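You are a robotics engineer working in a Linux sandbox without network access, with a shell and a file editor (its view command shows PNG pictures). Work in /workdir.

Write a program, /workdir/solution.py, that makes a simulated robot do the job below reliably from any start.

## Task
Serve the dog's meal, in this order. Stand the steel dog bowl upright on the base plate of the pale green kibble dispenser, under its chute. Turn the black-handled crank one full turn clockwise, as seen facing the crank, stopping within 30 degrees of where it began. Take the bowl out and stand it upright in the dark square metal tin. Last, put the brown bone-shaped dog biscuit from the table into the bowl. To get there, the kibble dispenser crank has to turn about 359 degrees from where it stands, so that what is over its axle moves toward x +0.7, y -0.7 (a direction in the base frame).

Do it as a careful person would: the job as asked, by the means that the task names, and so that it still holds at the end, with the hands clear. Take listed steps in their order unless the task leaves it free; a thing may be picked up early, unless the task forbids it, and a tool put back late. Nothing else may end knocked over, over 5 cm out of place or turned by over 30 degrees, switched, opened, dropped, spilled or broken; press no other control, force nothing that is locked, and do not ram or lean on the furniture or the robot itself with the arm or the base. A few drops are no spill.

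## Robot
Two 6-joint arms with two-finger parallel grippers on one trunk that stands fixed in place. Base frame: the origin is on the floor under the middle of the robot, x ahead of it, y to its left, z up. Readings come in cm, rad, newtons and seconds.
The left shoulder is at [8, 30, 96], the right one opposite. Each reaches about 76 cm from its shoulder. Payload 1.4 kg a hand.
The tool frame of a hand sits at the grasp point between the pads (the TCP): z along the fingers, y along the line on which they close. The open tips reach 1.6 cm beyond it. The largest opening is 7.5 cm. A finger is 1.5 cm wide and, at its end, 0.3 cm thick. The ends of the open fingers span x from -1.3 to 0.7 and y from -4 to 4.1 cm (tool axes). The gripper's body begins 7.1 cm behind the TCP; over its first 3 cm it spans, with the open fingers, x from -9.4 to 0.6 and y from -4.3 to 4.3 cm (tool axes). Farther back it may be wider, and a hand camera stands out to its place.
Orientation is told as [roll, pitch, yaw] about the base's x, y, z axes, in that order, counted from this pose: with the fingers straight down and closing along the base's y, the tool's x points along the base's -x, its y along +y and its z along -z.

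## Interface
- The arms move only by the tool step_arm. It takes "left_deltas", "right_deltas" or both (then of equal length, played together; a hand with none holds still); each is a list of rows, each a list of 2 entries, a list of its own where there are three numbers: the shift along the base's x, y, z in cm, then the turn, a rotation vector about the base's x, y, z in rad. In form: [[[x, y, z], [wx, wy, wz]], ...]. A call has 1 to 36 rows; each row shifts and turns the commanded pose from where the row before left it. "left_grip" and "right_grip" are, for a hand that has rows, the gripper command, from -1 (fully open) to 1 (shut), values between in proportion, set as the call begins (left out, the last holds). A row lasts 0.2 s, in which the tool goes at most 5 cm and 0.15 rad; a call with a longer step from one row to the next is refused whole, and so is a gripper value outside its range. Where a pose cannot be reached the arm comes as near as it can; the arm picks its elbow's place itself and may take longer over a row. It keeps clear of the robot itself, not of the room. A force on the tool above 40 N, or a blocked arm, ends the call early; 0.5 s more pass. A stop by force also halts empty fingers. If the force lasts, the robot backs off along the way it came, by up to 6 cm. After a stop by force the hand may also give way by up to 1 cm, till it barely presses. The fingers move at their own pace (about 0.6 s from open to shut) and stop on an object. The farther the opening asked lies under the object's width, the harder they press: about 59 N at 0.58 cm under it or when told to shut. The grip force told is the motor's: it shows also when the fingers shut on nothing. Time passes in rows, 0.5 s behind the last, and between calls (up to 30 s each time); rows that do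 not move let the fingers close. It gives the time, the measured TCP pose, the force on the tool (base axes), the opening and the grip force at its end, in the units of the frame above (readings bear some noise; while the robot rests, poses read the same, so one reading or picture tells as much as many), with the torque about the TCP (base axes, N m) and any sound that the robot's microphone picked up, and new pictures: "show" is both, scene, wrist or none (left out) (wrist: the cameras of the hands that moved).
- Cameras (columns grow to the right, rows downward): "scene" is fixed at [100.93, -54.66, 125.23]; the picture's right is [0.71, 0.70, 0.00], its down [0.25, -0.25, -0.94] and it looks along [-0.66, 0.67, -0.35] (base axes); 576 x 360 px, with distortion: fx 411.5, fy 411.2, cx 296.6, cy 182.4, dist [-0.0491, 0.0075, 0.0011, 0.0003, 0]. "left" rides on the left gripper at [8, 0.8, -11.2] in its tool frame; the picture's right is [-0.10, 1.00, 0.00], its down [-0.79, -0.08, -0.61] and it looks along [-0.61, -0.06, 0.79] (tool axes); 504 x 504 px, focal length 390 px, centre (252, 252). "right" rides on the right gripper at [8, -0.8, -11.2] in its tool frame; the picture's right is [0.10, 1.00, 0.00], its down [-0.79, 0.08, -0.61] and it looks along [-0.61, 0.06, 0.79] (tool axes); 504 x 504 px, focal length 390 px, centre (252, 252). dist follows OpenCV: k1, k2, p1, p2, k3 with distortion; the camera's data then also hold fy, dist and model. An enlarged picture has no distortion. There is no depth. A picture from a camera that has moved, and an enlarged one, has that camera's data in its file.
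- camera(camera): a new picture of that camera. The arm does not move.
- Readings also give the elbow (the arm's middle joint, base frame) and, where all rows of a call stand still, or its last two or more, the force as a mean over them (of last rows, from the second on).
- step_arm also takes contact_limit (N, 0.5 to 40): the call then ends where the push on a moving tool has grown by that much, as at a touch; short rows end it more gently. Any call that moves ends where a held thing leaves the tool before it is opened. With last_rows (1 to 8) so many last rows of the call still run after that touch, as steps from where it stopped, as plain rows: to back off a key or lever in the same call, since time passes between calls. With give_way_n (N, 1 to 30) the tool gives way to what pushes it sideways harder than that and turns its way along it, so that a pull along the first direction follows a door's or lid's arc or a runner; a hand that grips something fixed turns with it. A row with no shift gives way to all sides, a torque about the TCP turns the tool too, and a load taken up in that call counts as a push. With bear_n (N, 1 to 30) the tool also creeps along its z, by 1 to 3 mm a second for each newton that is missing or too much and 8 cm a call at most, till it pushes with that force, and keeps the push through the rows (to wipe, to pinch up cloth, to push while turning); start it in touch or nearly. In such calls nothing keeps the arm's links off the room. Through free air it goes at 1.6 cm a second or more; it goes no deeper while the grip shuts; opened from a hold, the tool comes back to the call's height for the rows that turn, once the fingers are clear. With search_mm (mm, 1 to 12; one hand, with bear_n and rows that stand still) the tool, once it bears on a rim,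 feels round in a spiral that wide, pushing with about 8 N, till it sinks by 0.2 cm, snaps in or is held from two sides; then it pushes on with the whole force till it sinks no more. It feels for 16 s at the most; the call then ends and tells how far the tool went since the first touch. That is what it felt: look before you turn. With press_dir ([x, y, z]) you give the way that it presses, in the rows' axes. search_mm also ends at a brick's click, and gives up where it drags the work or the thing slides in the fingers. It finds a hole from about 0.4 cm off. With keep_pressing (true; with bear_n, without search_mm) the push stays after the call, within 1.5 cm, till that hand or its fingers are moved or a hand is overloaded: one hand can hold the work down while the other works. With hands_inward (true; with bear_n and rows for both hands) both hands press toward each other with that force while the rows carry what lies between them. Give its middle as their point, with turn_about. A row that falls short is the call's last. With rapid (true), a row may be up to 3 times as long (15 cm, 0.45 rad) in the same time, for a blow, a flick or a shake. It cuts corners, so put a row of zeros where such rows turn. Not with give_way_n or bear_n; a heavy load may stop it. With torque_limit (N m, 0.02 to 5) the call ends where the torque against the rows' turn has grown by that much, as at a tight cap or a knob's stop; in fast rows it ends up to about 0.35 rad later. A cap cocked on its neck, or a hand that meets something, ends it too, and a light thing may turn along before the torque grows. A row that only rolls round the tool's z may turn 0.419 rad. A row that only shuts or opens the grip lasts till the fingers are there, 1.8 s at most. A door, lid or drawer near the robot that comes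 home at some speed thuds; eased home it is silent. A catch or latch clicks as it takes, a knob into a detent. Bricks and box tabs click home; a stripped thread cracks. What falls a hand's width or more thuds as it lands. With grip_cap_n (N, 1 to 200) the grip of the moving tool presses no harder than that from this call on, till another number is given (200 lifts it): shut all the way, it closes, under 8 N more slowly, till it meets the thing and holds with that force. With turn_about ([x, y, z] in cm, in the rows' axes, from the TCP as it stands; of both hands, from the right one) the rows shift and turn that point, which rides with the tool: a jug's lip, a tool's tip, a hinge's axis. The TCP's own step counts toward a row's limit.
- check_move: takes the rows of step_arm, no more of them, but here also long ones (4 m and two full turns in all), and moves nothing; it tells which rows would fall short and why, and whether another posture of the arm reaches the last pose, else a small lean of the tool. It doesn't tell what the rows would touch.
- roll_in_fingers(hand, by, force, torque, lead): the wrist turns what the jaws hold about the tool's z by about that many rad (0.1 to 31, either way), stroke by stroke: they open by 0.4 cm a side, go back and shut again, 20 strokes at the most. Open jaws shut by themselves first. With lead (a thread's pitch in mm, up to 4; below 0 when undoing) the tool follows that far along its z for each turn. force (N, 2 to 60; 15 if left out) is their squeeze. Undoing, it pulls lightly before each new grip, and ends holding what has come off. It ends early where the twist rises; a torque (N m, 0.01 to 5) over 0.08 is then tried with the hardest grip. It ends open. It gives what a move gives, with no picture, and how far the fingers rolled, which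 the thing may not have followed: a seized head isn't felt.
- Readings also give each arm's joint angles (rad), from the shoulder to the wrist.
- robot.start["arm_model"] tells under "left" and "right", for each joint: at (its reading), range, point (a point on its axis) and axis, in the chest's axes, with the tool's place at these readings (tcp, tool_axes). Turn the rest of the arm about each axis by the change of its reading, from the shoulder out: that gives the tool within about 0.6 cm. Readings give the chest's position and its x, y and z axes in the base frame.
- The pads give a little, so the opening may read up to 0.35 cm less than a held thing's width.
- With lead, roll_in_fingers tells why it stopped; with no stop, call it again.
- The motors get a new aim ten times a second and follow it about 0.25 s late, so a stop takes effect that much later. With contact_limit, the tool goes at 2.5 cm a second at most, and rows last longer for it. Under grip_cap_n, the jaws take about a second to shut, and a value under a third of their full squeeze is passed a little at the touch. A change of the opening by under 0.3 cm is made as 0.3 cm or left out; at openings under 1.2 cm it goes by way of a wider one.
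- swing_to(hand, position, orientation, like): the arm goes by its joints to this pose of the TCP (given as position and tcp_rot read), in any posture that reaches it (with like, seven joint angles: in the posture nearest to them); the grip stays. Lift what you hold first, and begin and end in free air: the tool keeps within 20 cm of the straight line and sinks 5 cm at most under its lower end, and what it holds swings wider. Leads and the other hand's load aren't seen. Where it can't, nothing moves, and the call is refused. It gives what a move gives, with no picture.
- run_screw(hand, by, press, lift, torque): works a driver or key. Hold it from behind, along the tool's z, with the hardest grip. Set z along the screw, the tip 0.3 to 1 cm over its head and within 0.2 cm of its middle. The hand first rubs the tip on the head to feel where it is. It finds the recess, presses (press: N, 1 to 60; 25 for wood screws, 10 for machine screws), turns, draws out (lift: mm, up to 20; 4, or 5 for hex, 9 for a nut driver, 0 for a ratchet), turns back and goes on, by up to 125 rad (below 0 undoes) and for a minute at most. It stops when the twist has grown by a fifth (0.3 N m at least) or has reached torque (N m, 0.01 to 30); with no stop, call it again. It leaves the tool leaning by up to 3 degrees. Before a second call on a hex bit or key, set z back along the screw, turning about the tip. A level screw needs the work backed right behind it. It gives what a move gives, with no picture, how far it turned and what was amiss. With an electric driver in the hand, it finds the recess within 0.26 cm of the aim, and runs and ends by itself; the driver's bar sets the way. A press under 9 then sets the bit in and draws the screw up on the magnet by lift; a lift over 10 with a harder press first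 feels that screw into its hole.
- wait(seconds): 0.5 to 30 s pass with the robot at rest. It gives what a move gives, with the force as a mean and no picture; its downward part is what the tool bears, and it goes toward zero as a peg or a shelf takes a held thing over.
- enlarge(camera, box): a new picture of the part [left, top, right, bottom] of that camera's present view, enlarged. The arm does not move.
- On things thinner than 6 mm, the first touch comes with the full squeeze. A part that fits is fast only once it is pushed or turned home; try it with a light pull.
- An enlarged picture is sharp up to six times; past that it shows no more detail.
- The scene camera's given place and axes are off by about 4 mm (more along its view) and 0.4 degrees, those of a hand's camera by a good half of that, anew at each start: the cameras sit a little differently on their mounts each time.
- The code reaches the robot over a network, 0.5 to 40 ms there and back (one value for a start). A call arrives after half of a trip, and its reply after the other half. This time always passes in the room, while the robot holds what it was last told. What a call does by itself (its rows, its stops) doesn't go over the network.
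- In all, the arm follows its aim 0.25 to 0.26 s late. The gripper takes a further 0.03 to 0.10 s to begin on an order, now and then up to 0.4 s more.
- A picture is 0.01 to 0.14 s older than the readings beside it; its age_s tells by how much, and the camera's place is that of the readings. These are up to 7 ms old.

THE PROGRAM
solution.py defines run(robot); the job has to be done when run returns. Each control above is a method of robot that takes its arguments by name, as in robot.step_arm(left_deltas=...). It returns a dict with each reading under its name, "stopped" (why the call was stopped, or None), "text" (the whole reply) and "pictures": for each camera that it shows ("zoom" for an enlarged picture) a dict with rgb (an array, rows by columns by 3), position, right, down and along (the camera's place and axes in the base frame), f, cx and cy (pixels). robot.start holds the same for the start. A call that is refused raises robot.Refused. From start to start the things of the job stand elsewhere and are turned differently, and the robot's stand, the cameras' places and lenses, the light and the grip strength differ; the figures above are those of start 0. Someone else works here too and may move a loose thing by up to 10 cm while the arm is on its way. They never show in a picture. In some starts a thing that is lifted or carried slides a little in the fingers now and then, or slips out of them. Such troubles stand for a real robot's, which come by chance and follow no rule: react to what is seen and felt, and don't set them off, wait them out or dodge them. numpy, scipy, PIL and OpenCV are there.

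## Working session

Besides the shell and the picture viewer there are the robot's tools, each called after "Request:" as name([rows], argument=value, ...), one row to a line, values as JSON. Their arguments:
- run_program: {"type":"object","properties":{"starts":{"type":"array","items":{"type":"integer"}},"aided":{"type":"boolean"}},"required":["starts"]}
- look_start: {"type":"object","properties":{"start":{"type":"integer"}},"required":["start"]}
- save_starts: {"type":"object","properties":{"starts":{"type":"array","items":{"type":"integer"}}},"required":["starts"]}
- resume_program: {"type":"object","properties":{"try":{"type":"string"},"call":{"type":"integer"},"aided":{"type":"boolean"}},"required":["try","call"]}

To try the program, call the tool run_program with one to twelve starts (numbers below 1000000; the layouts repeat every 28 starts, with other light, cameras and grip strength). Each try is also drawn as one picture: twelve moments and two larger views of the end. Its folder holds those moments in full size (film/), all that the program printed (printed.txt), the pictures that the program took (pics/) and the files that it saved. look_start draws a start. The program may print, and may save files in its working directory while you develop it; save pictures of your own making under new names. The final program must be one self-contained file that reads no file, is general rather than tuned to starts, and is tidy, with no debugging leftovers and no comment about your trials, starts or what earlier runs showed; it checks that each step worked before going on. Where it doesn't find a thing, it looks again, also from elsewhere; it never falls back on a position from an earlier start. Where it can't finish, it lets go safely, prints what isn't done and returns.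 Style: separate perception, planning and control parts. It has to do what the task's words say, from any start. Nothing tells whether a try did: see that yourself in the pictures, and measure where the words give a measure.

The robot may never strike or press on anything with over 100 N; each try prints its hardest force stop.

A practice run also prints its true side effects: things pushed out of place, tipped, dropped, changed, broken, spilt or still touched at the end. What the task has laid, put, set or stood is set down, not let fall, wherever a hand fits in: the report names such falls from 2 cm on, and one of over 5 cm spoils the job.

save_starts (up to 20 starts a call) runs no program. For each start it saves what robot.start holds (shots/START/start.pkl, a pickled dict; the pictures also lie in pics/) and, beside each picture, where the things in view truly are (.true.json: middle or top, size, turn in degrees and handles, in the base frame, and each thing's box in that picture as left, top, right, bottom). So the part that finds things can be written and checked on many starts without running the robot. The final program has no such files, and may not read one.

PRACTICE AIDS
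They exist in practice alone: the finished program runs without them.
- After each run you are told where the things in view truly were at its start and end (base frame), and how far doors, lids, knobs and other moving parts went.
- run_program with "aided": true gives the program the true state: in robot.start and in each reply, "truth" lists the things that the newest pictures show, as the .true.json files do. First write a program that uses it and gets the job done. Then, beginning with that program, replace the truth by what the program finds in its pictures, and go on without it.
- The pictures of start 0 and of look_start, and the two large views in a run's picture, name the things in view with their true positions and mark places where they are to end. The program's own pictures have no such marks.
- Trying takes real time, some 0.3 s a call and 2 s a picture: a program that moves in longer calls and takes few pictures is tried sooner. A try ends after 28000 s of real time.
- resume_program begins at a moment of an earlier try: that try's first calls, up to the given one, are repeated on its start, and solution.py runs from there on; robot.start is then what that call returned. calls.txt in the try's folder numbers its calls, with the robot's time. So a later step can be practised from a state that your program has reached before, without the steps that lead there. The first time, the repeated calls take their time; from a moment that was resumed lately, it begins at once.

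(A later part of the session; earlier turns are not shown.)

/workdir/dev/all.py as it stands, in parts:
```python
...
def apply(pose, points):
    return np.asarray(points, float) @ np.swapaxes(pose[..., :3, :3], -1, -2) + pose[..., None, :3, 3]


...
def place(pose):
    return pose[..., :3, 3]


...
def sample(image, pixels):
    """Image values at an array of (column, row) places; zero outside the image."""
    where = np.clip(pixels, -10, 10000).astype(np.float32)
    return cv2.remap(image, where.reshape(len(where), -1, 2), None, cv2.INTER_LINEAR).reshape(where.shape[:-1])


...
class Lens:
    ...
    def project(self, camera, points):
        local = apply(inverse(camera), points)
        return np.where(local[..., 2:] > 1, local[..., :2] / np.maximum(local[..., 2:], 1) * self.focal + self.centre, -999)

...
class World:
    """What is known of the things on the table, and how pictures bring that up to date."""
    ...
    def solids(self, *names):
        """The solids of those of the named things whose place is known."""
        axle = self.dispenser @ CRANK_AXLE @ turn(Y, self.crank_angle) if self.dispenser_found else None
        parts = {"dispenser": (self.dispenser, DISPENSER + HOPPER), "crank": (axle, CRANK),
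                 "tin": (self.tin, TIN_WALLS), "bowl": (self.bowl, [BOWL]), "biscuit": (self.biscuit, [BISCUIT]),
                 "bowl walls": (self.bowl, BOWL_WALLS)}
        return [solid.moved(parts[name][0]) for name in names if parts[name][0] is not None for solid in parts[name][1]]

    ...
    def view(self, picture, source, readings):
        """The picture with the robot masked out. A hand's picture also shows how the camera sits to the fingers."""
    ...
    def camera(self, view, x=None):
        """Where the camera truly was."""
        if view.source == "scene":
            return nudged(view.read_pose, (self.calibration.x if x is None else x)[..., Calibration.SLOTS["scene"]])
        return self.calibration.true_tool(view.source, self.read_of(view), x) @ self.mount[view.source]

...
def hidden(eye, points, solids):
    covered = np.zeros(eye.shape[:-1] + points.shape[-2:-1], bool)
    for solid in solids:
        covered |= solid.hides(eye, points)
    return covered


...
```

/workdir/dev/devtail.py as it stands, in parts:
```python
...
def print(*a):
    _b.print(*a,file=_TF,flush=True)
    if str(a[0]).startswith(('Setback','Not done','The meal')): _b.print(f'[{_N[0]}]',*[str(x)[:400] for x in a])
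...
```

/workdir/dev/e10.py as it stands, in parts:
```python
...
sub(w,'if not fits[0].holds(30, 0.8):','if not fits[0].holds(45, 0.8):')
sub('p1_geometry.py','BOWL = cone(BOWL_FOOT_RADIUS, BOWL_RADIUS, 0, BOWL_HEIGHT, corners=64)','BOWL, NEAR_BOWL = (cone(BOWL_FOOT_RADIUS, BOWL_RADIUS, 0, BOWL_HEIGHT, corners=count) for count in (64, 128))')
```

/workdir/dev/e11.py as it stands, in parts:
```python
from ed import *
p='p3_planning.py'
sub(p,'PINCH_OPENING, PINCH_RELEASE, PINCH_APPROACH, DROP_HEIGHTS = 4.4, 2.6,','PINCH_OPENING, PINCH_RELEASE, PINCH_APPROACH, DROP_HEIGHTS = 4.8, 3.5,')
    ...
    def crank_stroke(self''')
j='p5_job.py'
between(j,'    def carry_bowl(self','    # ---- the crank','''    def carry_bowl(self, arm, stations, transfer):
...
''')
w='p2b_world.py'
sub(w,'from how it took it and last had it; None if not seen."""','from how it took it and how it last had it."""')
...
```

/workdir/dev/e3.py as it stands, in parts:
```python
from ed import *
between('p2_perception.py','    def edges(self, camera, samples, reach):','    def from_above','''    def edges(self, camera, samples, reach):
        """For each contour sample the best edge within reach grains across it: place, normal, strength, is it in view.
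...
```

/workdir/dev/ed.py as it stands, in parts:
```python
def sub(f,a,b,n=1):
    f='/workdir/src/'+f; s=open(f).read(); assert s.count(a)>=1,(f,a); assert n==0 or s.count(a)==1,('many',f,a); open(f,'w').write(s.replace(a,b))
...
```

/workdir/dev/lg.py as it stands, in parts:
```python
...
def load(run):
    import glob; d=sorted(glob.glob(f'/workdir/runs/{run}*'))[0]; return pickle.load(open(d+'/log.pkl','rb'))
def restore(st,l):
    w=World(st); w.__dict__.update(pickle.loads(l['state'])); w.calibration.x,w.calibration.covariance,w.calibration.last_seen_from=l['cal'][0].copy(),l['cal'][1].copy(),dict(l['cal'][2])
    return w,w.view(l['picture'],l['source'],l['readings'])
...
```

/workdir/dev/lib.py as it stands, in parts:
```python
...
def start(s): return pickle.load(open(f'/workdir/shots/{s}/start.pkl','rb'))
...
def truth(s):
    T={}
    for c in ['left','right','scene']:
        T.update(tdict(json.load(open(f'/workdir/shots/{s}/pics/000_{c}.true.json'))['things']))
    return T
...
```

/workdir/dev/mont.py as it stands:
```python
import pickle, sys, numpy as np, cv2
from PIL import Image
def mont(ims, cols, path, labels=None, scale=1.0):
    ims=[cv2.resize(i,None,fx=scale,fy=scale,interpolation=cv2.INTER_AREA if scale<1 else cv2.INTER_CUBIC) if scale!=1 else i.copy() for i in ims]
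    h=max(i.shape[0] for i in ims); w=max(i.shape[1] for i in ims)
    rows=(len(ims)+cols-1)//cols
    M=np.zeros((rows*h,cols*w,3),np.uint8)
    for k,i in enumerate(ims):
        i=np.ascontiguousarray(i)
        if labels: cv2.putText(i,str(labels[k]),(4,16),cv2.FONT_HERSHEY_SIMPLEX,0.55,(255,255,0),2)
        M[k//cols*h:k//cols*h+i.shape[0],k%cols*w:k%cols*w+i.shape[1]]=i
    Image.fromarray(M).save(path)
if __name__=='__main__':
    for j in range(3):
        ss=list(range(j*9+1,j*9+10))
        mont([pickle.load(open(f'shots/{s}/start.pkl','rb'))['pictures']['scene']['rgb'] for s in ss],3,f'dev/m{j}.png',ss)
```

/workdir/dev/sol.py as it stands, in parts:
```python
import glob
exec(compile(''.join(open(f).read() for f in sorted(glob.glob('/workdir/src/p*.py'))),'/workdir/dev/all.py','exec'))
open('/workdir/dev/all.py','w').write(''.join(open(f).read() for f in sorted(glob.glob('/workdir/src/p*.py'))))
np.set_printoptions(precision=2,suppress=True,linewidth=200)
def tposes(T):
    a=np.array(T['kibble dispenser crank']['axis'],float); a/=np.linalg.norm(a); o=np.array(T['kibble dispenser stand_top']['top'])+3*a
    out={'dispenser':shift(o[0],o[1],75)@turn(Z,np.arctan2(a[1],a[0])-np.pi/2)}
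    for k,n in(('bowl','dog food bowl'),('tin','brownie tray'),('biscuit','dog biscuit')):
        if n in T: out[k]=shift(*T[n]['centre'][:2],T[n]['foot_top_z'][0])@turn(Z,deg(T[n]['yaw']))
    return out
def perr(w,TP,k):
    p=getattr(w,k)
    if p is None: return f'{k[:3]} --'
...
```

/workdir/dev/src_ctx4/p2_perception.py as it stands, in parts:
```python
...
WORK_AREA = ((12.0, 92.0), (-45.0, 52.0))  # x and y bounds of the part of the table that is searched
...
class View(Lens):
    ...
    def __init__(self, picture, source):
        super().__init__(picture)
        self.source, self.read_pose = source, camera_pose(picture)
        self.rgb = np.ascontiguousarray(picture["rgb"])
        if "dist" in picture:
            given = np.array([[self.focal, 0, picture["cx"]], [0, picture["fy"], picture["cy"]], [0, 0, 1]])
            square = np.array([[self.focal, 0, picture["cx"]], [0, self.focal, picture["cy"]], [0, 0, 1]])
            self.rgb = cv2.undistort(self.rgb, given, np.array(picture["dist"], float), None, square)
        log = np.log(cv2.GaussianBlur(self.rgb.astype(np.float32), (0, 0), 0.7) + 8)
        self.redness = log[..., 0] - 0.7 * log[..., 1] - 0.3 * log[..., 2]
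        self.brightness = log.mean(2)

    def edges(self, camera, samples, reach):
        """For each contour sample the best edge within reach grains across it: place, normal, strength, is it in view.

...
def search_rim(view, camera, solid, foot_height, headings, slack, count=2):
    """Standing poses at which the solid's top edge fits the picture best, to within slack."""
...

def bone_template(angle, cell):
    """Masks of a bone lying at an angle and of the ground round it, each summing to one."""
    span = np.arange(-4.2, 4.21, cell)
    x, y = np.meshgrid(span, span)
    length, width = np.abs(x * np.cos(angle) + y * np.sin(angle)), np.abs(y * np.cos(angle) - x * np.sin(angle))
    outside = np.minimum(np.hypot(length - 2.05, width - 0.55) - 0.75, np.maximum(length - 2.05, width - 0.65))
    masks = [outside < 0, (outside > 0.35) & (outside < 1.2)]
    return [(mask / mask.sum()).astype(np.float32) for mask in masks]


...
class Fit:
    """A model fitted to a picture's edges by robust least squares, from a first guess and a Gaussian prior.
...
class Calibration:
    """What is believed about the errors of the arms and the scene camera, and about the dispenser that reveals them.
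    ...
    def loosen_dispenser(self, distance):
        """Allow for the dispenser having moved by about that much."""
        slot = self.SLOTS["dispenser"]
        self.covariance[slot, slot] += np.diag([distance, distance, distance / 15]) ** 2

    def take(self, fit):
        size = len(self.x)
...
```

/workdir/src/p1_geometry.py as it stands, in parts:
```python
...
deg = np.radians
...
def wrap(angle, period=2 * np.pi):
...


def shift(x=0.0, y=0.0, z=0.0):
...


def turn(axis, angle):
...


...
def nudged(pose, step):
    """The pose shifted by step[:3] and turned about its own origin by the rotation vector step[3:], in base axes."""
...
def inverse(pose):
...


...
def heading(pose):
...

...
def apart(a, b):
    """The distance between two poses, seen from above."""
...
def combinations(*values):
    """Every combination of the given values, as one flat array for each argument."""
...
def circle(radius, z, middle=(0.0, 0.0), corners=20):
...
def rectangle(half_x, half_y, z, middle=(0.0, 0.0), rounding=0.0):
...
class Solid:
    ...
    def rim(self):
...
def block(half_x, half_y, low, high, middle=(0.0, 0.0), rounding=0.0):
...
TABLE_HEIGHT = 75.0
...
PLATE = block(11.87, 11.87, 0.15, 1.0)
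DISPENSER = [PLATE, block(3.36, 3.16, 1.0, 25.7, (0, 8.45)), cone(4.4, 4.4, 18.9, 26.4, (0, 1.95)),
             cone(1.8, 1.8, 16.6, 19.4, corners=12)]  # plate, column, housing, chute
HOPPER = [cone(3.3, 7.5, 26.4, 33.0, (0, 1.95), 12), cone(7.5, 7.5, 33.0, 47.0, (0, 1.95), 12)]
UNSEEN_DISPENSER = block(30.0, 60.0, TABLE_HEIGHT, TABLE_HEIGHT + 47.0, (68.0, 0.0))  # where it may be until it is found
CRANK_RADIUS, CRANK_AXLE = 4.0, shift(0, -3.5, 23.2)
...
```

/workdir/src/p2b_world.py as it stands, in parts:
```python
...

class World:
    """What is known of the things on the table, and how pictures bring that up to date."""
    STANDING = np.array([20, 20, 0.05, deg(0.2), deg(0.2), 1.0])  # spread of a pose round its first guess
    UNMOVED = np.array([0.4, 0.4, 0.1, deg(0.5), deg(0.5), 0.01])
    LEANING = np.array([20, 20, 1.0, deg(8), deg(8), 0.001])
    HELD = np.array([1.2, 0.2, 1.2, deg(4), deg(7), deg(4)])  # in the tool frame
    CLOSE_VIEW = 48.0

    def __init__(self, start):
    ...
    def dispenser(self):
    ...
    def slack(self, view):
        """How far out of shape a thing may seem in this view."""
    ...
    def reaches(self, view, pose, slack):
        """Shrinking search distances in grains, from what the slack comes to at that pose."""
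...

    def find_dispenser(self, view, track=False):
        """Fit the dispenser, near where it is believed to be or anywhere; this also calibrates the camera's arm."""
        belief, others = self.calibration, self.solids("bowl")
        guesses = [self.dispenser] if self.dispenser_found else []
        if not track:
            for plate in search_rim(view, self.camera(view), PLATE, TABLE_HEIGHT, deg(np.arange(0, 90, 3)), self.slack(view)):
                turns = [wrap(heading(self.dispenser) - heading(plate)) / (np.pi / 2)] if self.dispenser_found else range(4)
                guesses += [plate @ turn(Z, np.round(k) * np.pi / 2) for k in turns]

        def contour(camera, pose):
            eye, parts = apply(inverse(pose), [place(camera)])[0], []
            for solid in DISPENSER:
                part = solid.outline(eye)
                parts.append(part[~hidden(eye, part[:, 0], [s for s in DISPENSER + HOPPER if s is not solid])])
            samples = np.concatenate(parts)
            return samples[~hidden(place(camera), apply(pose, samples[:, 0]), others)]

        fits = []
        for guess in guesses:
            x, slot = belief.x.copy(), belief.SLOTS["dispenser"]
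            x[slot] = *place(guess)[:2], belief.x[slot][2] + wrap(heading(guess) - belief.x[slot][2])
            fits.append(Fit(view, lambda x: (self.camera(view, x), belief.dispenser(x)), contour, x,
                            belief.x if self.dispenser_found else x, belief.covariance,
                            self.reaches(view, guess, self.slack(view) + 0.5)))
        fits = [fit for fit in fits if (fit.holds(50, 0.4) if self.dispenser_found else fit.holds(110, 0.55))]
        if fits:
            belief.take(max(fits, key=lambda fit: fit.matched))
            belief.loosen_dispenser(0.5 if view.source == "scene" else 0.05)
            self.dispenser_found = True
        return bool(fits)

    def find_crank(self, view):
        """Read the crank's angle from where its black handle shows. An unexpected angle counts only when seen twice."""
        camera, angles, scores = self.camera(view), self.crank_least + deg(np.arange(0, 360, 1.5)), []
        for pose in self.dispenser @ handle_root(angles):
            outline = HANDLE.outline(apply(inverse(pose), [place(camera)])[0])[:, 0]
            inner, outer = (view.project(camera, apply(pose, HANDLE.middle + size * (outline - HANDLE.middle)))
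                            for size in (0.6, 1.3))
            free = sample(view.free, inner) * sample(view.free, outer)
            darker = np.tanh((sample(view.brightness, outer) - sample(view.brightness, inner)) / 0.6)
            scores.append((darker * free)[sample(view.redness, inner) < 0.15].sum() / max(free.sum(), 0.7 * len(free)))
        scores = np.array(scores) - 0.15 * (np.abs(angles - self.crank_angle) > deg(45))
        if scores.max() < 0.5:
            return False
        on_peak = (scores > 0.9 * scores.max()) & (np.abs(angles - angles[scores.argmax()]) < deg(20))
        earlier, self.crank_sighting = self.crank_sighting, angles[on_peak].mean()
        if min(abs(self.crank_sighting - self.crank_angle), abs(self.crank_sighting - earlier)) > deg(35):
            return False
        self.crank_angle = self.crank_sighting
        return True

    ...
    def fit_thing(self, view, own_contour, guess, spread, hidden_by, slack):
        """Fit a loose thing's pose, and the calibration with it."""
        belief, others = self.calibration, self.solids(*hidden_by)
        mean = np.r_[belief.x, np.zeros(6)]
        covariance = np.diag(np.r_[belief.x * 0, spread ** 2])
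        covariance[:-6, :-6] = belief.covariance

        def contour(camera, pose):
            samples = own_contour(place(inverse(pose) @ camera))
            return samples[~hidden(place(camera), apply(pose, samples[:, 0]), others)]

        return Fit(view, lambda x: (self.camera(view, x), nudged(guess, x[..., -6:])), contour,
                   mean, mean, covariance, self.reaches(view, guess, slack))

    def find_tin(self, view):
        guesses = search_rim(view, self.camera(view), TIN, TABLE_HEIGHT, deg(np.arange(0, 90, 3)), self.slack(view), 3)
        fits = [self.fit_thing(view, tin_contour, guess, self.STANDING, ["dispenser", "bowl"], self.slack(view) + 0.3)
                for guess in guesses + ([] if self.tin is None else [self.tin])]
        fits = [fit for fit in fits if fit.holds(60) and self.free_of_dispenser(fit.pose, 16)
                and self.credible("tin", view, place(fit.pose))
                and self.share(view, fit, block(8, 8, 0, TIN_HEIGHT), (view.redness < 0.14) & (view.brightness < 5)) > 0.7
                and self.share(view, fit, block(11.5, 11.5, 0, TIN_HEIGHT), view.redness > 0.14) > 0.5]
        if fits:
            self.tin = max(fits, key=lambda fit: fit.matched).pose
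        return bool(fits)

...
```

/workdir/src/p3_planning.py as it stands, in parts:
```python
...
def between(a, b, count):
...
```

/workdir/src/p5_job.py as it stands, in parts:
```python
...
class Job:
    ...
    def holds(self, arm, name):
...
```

View /workdir/dev/a.png

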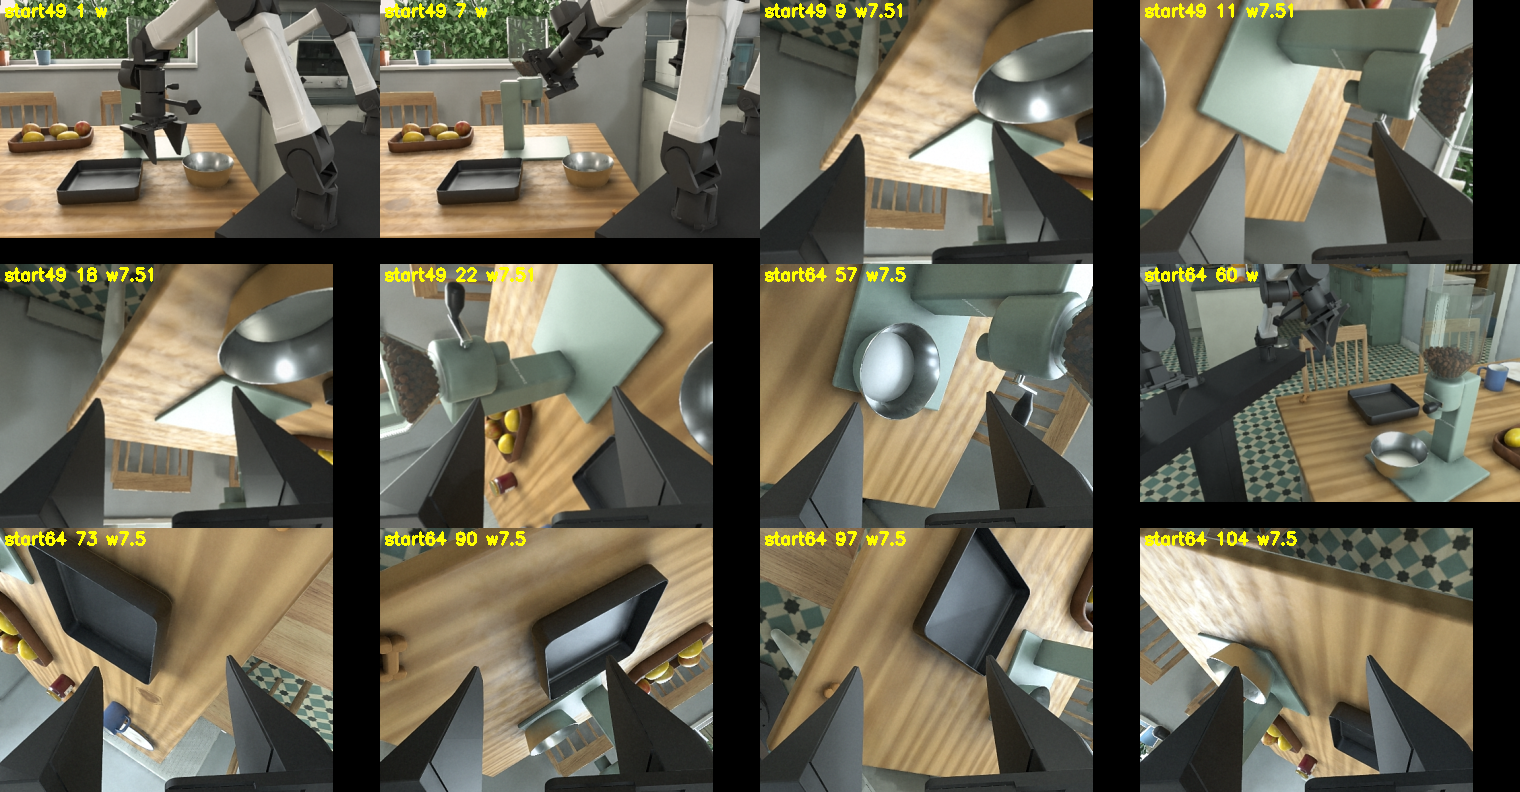

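```bash
cd /workdir/dev; cat > dsets.py <<'E'
# (name, world, view, true dispenser pose) for scene starts and logged views
from sol import *; from lib import start,truth; import os,glob,pickle,sys
from lg import load,restore
def scenes(only=None):
    for s in only or sorted(map(int,os.listdir('../shots'))):
        st=start(s); TP=tposes({**truth(s%28),**truth(s)}); w=World(st); yield f'S{s}',w,w.view(st['pictures']['scene'],'scene',st),TP['dispenser']
def logged(pat='0[23][015]_start*',step=1,ns=None):
    for d in sorted(glob.glob('../runs/'+pat)):
        L,st=pickle.load(open(d+'/log.pkl','rb')); s=int(d.split('start')[1])
        for l in L[1::step]:
            if ns and l['n'] not in ns: continue
            if l['source']!='scene' and l['readings'][l['source']+'_width']<7: continue
            w,v=restore(st,l); yield f"{d[8:]}:{l['n']}",w,v,tposes({**truth(s%28),**l['truth']})['dispenser']
E
cat > t27.py <<'E'
from dsets import *
import itertools
R=[]
tower=np.array([(x,8.45+y,z) for z in np.arange(4,25,2.) for x,y in((0,0),(1.5,1.5),(-1.5,1.5),(1.5,-1.5),(-1.5,-1.5))]+[(x,1.95+y,z) for z in(21,23,25) for x in(-2,2) for y in(-2,2)])
plate=np.array([(x,y,1) for x in np.linspace(-10,10,6) for y in np.linspace(-10,10,6)])
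for name,w,v,T in itertools.chain(scenes(),logged('030_start*',2),logged('025_start*',3)):
    log=np.log(cv2.GaussianBlur(v.rgb.astype(np.float32),(0,0),0.7)+8); c=w.camera(v); row=[]
    for pts,P in ((tower,T),(plate,T),(plate*.7+(0,0,2.9),w.tin)):
        if P is None: row+= [np.nan]*3; continue
        px=v.project(c,apply(P,pts)); ok=(sample(v.free,px)>.99)&~hidden(place(c),apply(P,pts),w.solids('bowl'))
        if ok.sum()<15: row+=[np.nan]*3; continue
        r,g,b=(sample(np.ascontiguousarray(log[...,k]),px)[ok] for k in range(3))
        row+=[np.median(g-r),np.median(g-b),np.median((r+g+b)/3)]
    R.append(row)
R=np.array(R); print((~np.isnan(R)).sum(0)); np.set_printoptions(precision=3); print(np.nanpercentile(R,[0,1,5,25,50,75,95,99,100],axis=0))
E
timeout 560 python3 t27.py
```

```text
[269 269 269 211 211 211  50  50  50]
[[ 0.044  0.034  4.326 -0.007 -0.019  4.214 -0.144 -0.063  3.699]
 [ 0.061  0.039  4.365  0.001  0.001  4.495 -0.075 -0.06   3.781]
 [ 0.091  0.058  4.474  0.032  0.01   4.708  0.033 -0.054  3.891]
 [ 0.111  0.084  4.618  0.113  0.05   5.02   0.049 -0.021  4.082]
 [ 0.132  0.101  4.725  0.13   0.076  5.114  0.063  0.007  4.238]
 [ 0.145  0.121  4.997  0.146  0.095  5.205  0.097  0.023  4.411]
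 [ 0.175  0.152  5.274  0.176  0.112  5.451  0.114  0.034  4.569]
 [ 0.206  0.162  5.33   0.189  0.14   5.567  0.127  0.116  4.595]
 [ 0.22   0.24   5.389  0.211  0.165  5.569  0.138  0.175  4.598]]
```

```bash
cd /workdir/dev; cp -r ../src src_ctx5a; python3 - <<'E'
from ed import *
G='p1_geometry.py'; V='p2_perception.py'; W='p2b_world.py'
sub(G,'''UNSEEN_DISPENSER =''','''TOWER_POINTS = np.vstack([*(rectangle(1.6, 1.6, z, (0, 8.45)) for z in range(4, 25, 4)), circle(2.8, 21, (0, 1.95), 6),
                          circle(2.8, 24.5, (0, 1.95), 6)])  # inside the column and the housing
UNSEEN_DISPENSER =''')
sub(V,'''        self.brightness = log.mean(2)
''','''        self.brightness = log.mean(2)
        greenness = log[..., 1] - (log[..., 0] + log[..., 2]) / 2
        self.green = ((greenness > 0.055) & (self.redness < -0.0) | (self.rgb.min(2) > 215)).astype(np.float32)  # or glare
''')
sub(V,'''def bone_template(''','''def search_paint(view, camera, count):
    """Poses at which the dispenser would cover the most green and have the least round its plate."""
    inside = np.vstack([TOWER_POINTS, block(9.5, 9.5, 0, 1).rim()[::6, 0], rectangle(4, 4, 1)])
    around = block(14, 14, -1, 0).rim()[::9, 0]
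    paint = cv2.blur((2 * view.green - 1) * view.free, (5, 5))

    def scored(poses):
        score = np.concatenate([sample(paint, view.project(camera, apply(some, inside))).sum(1)
                                - sample(paint, view.project(camera, apply(some, around))).sum(1)
                                for some in np.array_split(poses, len(poses) // 10000 + 1)])
        return poses[np.argsort(-score)]

    x, y, angle = combinations(*(np.arange(low, high, 2.5) for low, high in WORK_AREA), deg(np.arange(0, 360, 15)))
    poses, found = scored(shift(x, y, TABLE_HEIGHT) @ turn(Z, angle)), []
    x, y, angle = combinations(*[np.linspace(-2.4, 2.4, 7)] * 2, deg(np.linspace(-12, 12, 7)))
    for _ in range(count):
        found.append(scored(poses[0] @ shift(x, y) @ turn(Z, angle))[0])
        poses = poses[(apart(poses, poses[0]) > 6) | (np.abs(wrap(heading(poses) - heading(poses[0]))) > deg(35))]
    return found


def bone_template(''')
E
cat > t28.py <<'E'
from dsets import *
import itertools,time
def vis(w,v,T):
    c=w.camera(v); out=[]
    for pts in (TOWER_POINTS,PLATE.rim()[::3,0]):
        p=apply(T,pts); out.append(((sample(v.free,v.project(c,p))>.99)&~hidden(place(c),p,w.solids('bowl'))).mean())
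    return out
def good(p,T,d=6,a=20): return apart(p,T)<d and abs(wrap(heading(p)-heading(T)))<deg(a)
n=np.zeros(5,int); t0=time.time()
for name,w,v,T in itertools.chain(scenes(),logged('030_start*',2)):
    a,b=vis(w,v,T)
    if a<0.4 or b<0.3: continue
    G=search_paint(v,w.camera(v),3); ok=[good(g,T) for g in G]
    Rr=search_rim(v,w.camera(v),PLATE,TABLE_HEIGHT,deg(np.arange(0,90,3)),w.slack(v)); okr=any(good(g@turn(Z,k*np.pi/2),T) for g in Rr for k in range(4))
    n+=[1,ok[0],any(ok),okr,any(ok) or okr]
    if not ok[0]: print(name,v.source,f'{a:.1f} {b:.1f}',ok,okr,f'{apart(G[0],T):.1f} {np.degrees(wrap(heading(G[0])-heading(T))):.0f}')
print(n,time.time()-t0)
E
timeout 570 python3 t28.py
```

```text
S7 scene 0.4 0.6 [np.False_, np.True_, np.False_] True 3.4 -165
S39 scene 1.0 1.0 [np.False_, np.True_, np.False_] True 3.4 -90
S53 scene 1.0 1.0 [np.False_, np.True_, np.False_] True 1.5 -90
S64 scene 1.0 1.0 [np.False_, np.True_, np.False_] True 1.5 -94
S66 scene 0.9 1.0 [np.False_, np.True_, np.False_] True 3.1 176
S75 scene 1.0 1.0 [np.False_, np.True_, np.False_] True 1.3 -90
S100 scene 1.0 0.8 [np.False_, np.True_, np.False_] True 0.4 -79
S109 scene 1.0 1.0 [np.False_, np.True_, np.False_] True 2.3 -94
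S110 scene 0.6 0.6 [np.False_, np.True_, np.True_] True 1.2 -161
030_start100:8 scene 1.0 0.9 [np.False_, np.True_, np.False_] True 0.8 -82
030_start45:16 right 1.0 0.8 [np.False_, np.True_, np.False_] True 2.9 90
030_start45:143 left 0.7 0.4 [np.False_, np.False_, np.False_] True 49.3 150
030_start48:17 right 1.0 0.8 [np.False_, np.True_, np.False_] True 0.8 -176
030_start49:7 scene 1.0 1.0 [np.False_, np.False_, np.False_] False 13.0 4
030_start49:288 scene 0.9 0.4 [np.False_, np.False_, np.False_] False 19.7 -75
030_start64:60 scene 1.0 0.7 [np.False_, np.True_, np.False_] False 3.4 -117
030_start64:94 left 0.5 0.7 [np.False_, np.False_, np.False_] True 7.9 -83
030_start70:140 right 0.9 0.3 [np.False_, np.False_, np.False_] False 35.2 105
030_start72:13 right 1.0 0.9 [np.False_, np.True_, np.False_] True 2.2 -180
[157 138 152 148 154] 136.28705215454102
```

```bash
cd /workdir/dev; cat > t29.py <<'E'
from dsets import *
from mont import mont
import itertools
ims=[];ns=[]
for name,w,v,T in itertools.chain(logged('030_start49',1,[7,288]),logged('030_start64',1,[60,94]),logged('030_start45',1,[143]),logged('030_start70',1,[140])):
    im=v.rgb.copy(); im[(v.green>0)]=(0.5*im[v.green>0]+(0,0,127)).astype(np.uint8); im[v.free<.5]//=2
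    for P,col in ((T,(0,255,0)),(search_paint(v,w.camera(v),1)[0],(255,0,0))):
        for q in v.project(w.camera(v),apply(P,np.vstack([TOWER_POINTS,PLATE.rim()[::3,0]]))): cv2.circle(im,(int(q[0]),int(q[1])),1,col,-1)
    ims.append(im[:380]); ns.append(name)
mont(ims,3,'a.png',ns,0.9)
E
python3 t29.py
```

```text
(no output)
```

View /workdir/dev/a.png

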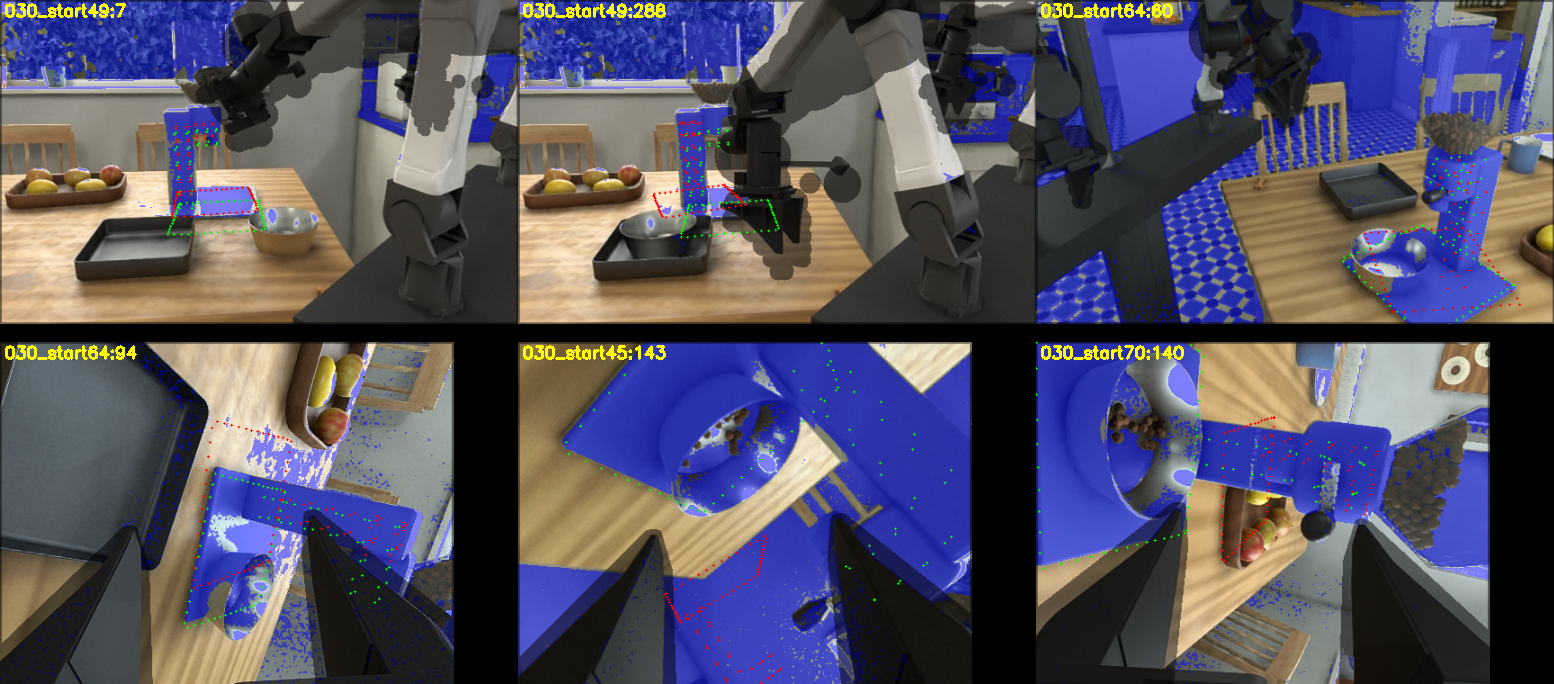

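```bash
cd /workdir/dev; python3 - <<'E'
from ed import *
G='p1_geometry.py'; V='p2_perception.py'; W='p2b_world.py'; P='p3_planning.py'; J='p5_job.py'
sub(V,"(self.redness < -0.0)","(self.redness < 0)")
sub(G,'''UNSEEN_DISPENSER =''','''PLATE_POINTS = np.vstack([block(9.5, 9.5, 0, 1).rim()[::6, 0], rectangle(4, 4, 1)])
UNSEEN_DISPENSER =''')
sub(V,'''    inside = np.vstack([TOWER_POINTS, block(9.5, 9.5, 0, 1).rim()[::6, 0], rectangle(4, 4, 1)])
    around = block(14, 14, -1, 0).rim()[::9, 0]
''','''    inside, around = np.vstack([TOWER_POINTS, PLATE_POINTS]), block(14, 14, -1, 0).rim()[::9, 0]
''')
sub(W,'''class World:''','''def dispenser_contour(eye):
    outlines = [(solid, solid.outline(eye)) for solid in DISPENSER]
    return np.concatenate([outline[~hidden(eye, outline[:, 0], [other for other in DISPENSER + HOPPER if other is not solid])]
                           for solid, outline in outlines])


class World:''')
between(W,"    def find_dispenser(self, view, track=False):","    def find_crank(",'''    def find_dispenser(self, view, track=False):
        """Fit the dispenser near where it is believed to be, or else anywhere; this also calibrates the camera's arm."""
        belief, camera, guesses, fits = self.calibration, self.camera(view), [], []
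        if not track:
            plates = search_rim(view, camera, PLATE, TABLE_HEIGHT, deg(np.arange(0, 90, 3)), self.slack(view))
            guesses = search_paint(view, camera, 3) + [plate @ turn(Z, k * np.pi / 2) for plate in plates for k in range(4)]
        if self.dispenser_found:
            alike = [guess for guess in guesses if abs(wrap(heading(guess) - heading(self.dispenser))) < deg(30)]
            fits = [self.fit_dispenser(view, guess, 0) for guess in [self.dispenser] + alike]
            fits = [fit for fit in fits if fit.holds(50, 0.4) and self.painted(view, fit, 0)]
        if not fits:
            fits = [self.fit_dispenser(view, guess, 30) for guess in guesses]
            fits = [fit for fit in fits if fit.holds(100, 0.55) and self.painted(view, fit, 10)]
        if fits:
            belief.take(max(fits, key=lambda fit: fit.matched))
            belief.loosen_dispenser(0.5 if view.source == "scene" else 0.05)
            self.dispenser_found = True
        return bool(fits)

    def fit_dispenser(self, view, guess, looseness):
        belief, slot = copy.copy(self.calibration), Calibration.SLOTS["dispenser"]
        belief.loosen_dispenser(looseness)
        x = belief.x.copy()
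        x[slot] = *place(guess)[:2], belief.x[slot][2] + wrap(heading(guess) - belief.x[slot][2])
        return Fit(view, lambda x: (self.camera(view, x), belief.dispenser(x)), self.unhidden(dispenser_contour, ["bowl"]),
                   x, x if looseness else belief.x, belief.covariance, self.reaches(view, guess, self.slack(view) + 0.5))

    def painted(self, view, fit, least):
        """Whether the fitted dispenser is green as far as it shows, with at least so many points on each part."""
        for points, share in ((TOWER_POINTS, 0.75), (PLATE_POINTS, 0.4)):
            points = apply(fit.pose, points)
            pixels = view.project(fit.camera, points)
            shown = (sample(view.free, pixels) > 0.99) & ~hidden(place(fit.camera), points, self.solids("bowl"))
            if (sample(view.green, pixels) * shown).sum() < max(least, share * shown.sum() - 2):
                return False
        return True

    def unhidden(self, own_contour, hidden_by):
        """A contour for a Fit, without what the named things hide of it."""
        others = self.solids(*hidden_by)

        def contour(camera, pose):
            samples = own_contour(place(inverse(pose) @ camera))
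            return samples[~hidden(place(camera), apply(pose, samples[:, 0]), others)]

        return contour

''')
between(W,"        belief, others = self.calibration, self.solids(*hidden_by)\n        mean","    def find_tin",'''        belief = self.calibration
        mean = np.r_[belief.x, np.zeros(6)]
        covariance = np.diag(np.r_[belief.x * 0, spread ** 2])
        covariance[:-6, :-6] = belief.covariance
        return Fit(view, lambda x: (self.camera(view, x), nudged(guess, x[..., -6:])), self.unhidden(own_contour, hidden_by),
                   mean, mean, covariance, self.reaches(view, guess, slack))

''')
sub(V,'''        slot = self.SLOTS["dispenser"]
        self.covariance[slot, slot] += np.diag([distance, distance, distance / 15]) ** 2
''','''        added = np.zeros(len(self.x))
        added[self.SLOTS["dispenser"]] = distance, distance, distance / 15
        self.covariance = self.covariance + np.diag(added ** 2)
''')
E
cat > t30.py <<'E'
from dsets import *
import itertools,time,sys
def vis(w,v,T):
    c=w.camera(v); out=[]
    for pts in (TOWER_POINTS,PLATE.rim()[::3,0]):
        p=apply(T,pts); out.append(((sample(v.free,v.project(c,p))>.99)&~hidden(place(c),p,w.solids('bowl'))).mean())
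    return out
def good(p,T,d=5,a=10): return apart(p,T)<d and abs(wrap(heading(p)-heading(T)))<deg(a)
n=np.zeros((2,3),int); t0=time.time()
src={'s':lambda:scenes(),'a':lambda:logged('030_start[46][94]',1),'b':lambda:logged('030_start[13457]*',3),'c':lambda:logged('02[01]_start*',4)}
for name,w,v,T in itertools.chain(*(src[k]() for k in sys.argv[1])):
    if v.source=='scene': w.calibration.x[36:42]=0
    a,b=vis(w,v,T); seen=a>=0.5 and b>=0.4
    w.dispenser_found=False; r=w.find_dispenser(v); k=0 if not r else 1 if good(w.dispenser,T) else 2
    n[int(seen),k]+=1
    if k==2 or seen and k==0: print(name,v.source,f'{a:.1f} {b:.1f}','miss' if k==0 else f'WRONG {apart(w.dispenser,T):.1f} {np.degrees(wrap(heading(w.dispenser)-heading(T))):.0f}',flush=True)
print('rows hidden/visible; cols miss/good/wrong',n.tolist(),time.time()-t0)
E
(OMP_NUM_THREADS=1 timeout 570 python3 t30.py ab > t30a.out 2>&1 &) ; OMP_NUM_THREADS=1 timeout 570 python3 t30.py sc; cat t30a.out
```

```text
S60 scene 0.7 0.8 miss
S66 scene 0.9 1.0 miss
020_start2:59 left 1.0 0.7 miss
021_start34:4 left 0.9 0.7 miss
021_start34:136 left 0.9 0.6 miss
021_start37:142 left 0.7 0.4 miss
021_start52:55 right 0.9 0.9 miss
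021_start52:131 left 0.7 0.4 miss
rows hidden/visible; cols miss/good/wrong [[77, 7, 0], [8, 125, 0]] 410.98587822914124
030_start49:80 left 0.9 0.7 miss
030_start64:106 left 1.0 0.7 miss
030_start64:110 left 1.0 0.7 miss
030_start64:118 left 1.0 0.7 miss
030_start64:122 left 1.0 0.7 miss
030_start64:126 left 1.0 0.7 miss
030_start100:129 right 0.9 0.4 miss
030_start11:9 left 0.6 0.7 miss
030_start11:66 right 0.9 0.5 miss
030_start45:143 left 0.7 0.4 miss
030_start48:131 right 0.9 0.4 miss
030_start72:127 right 0.9 0.4 miss
rows hidden/visible; cols miss/good/wrong [[90, 6, 0], [12, 61, 0]] 349.3124625682831
```

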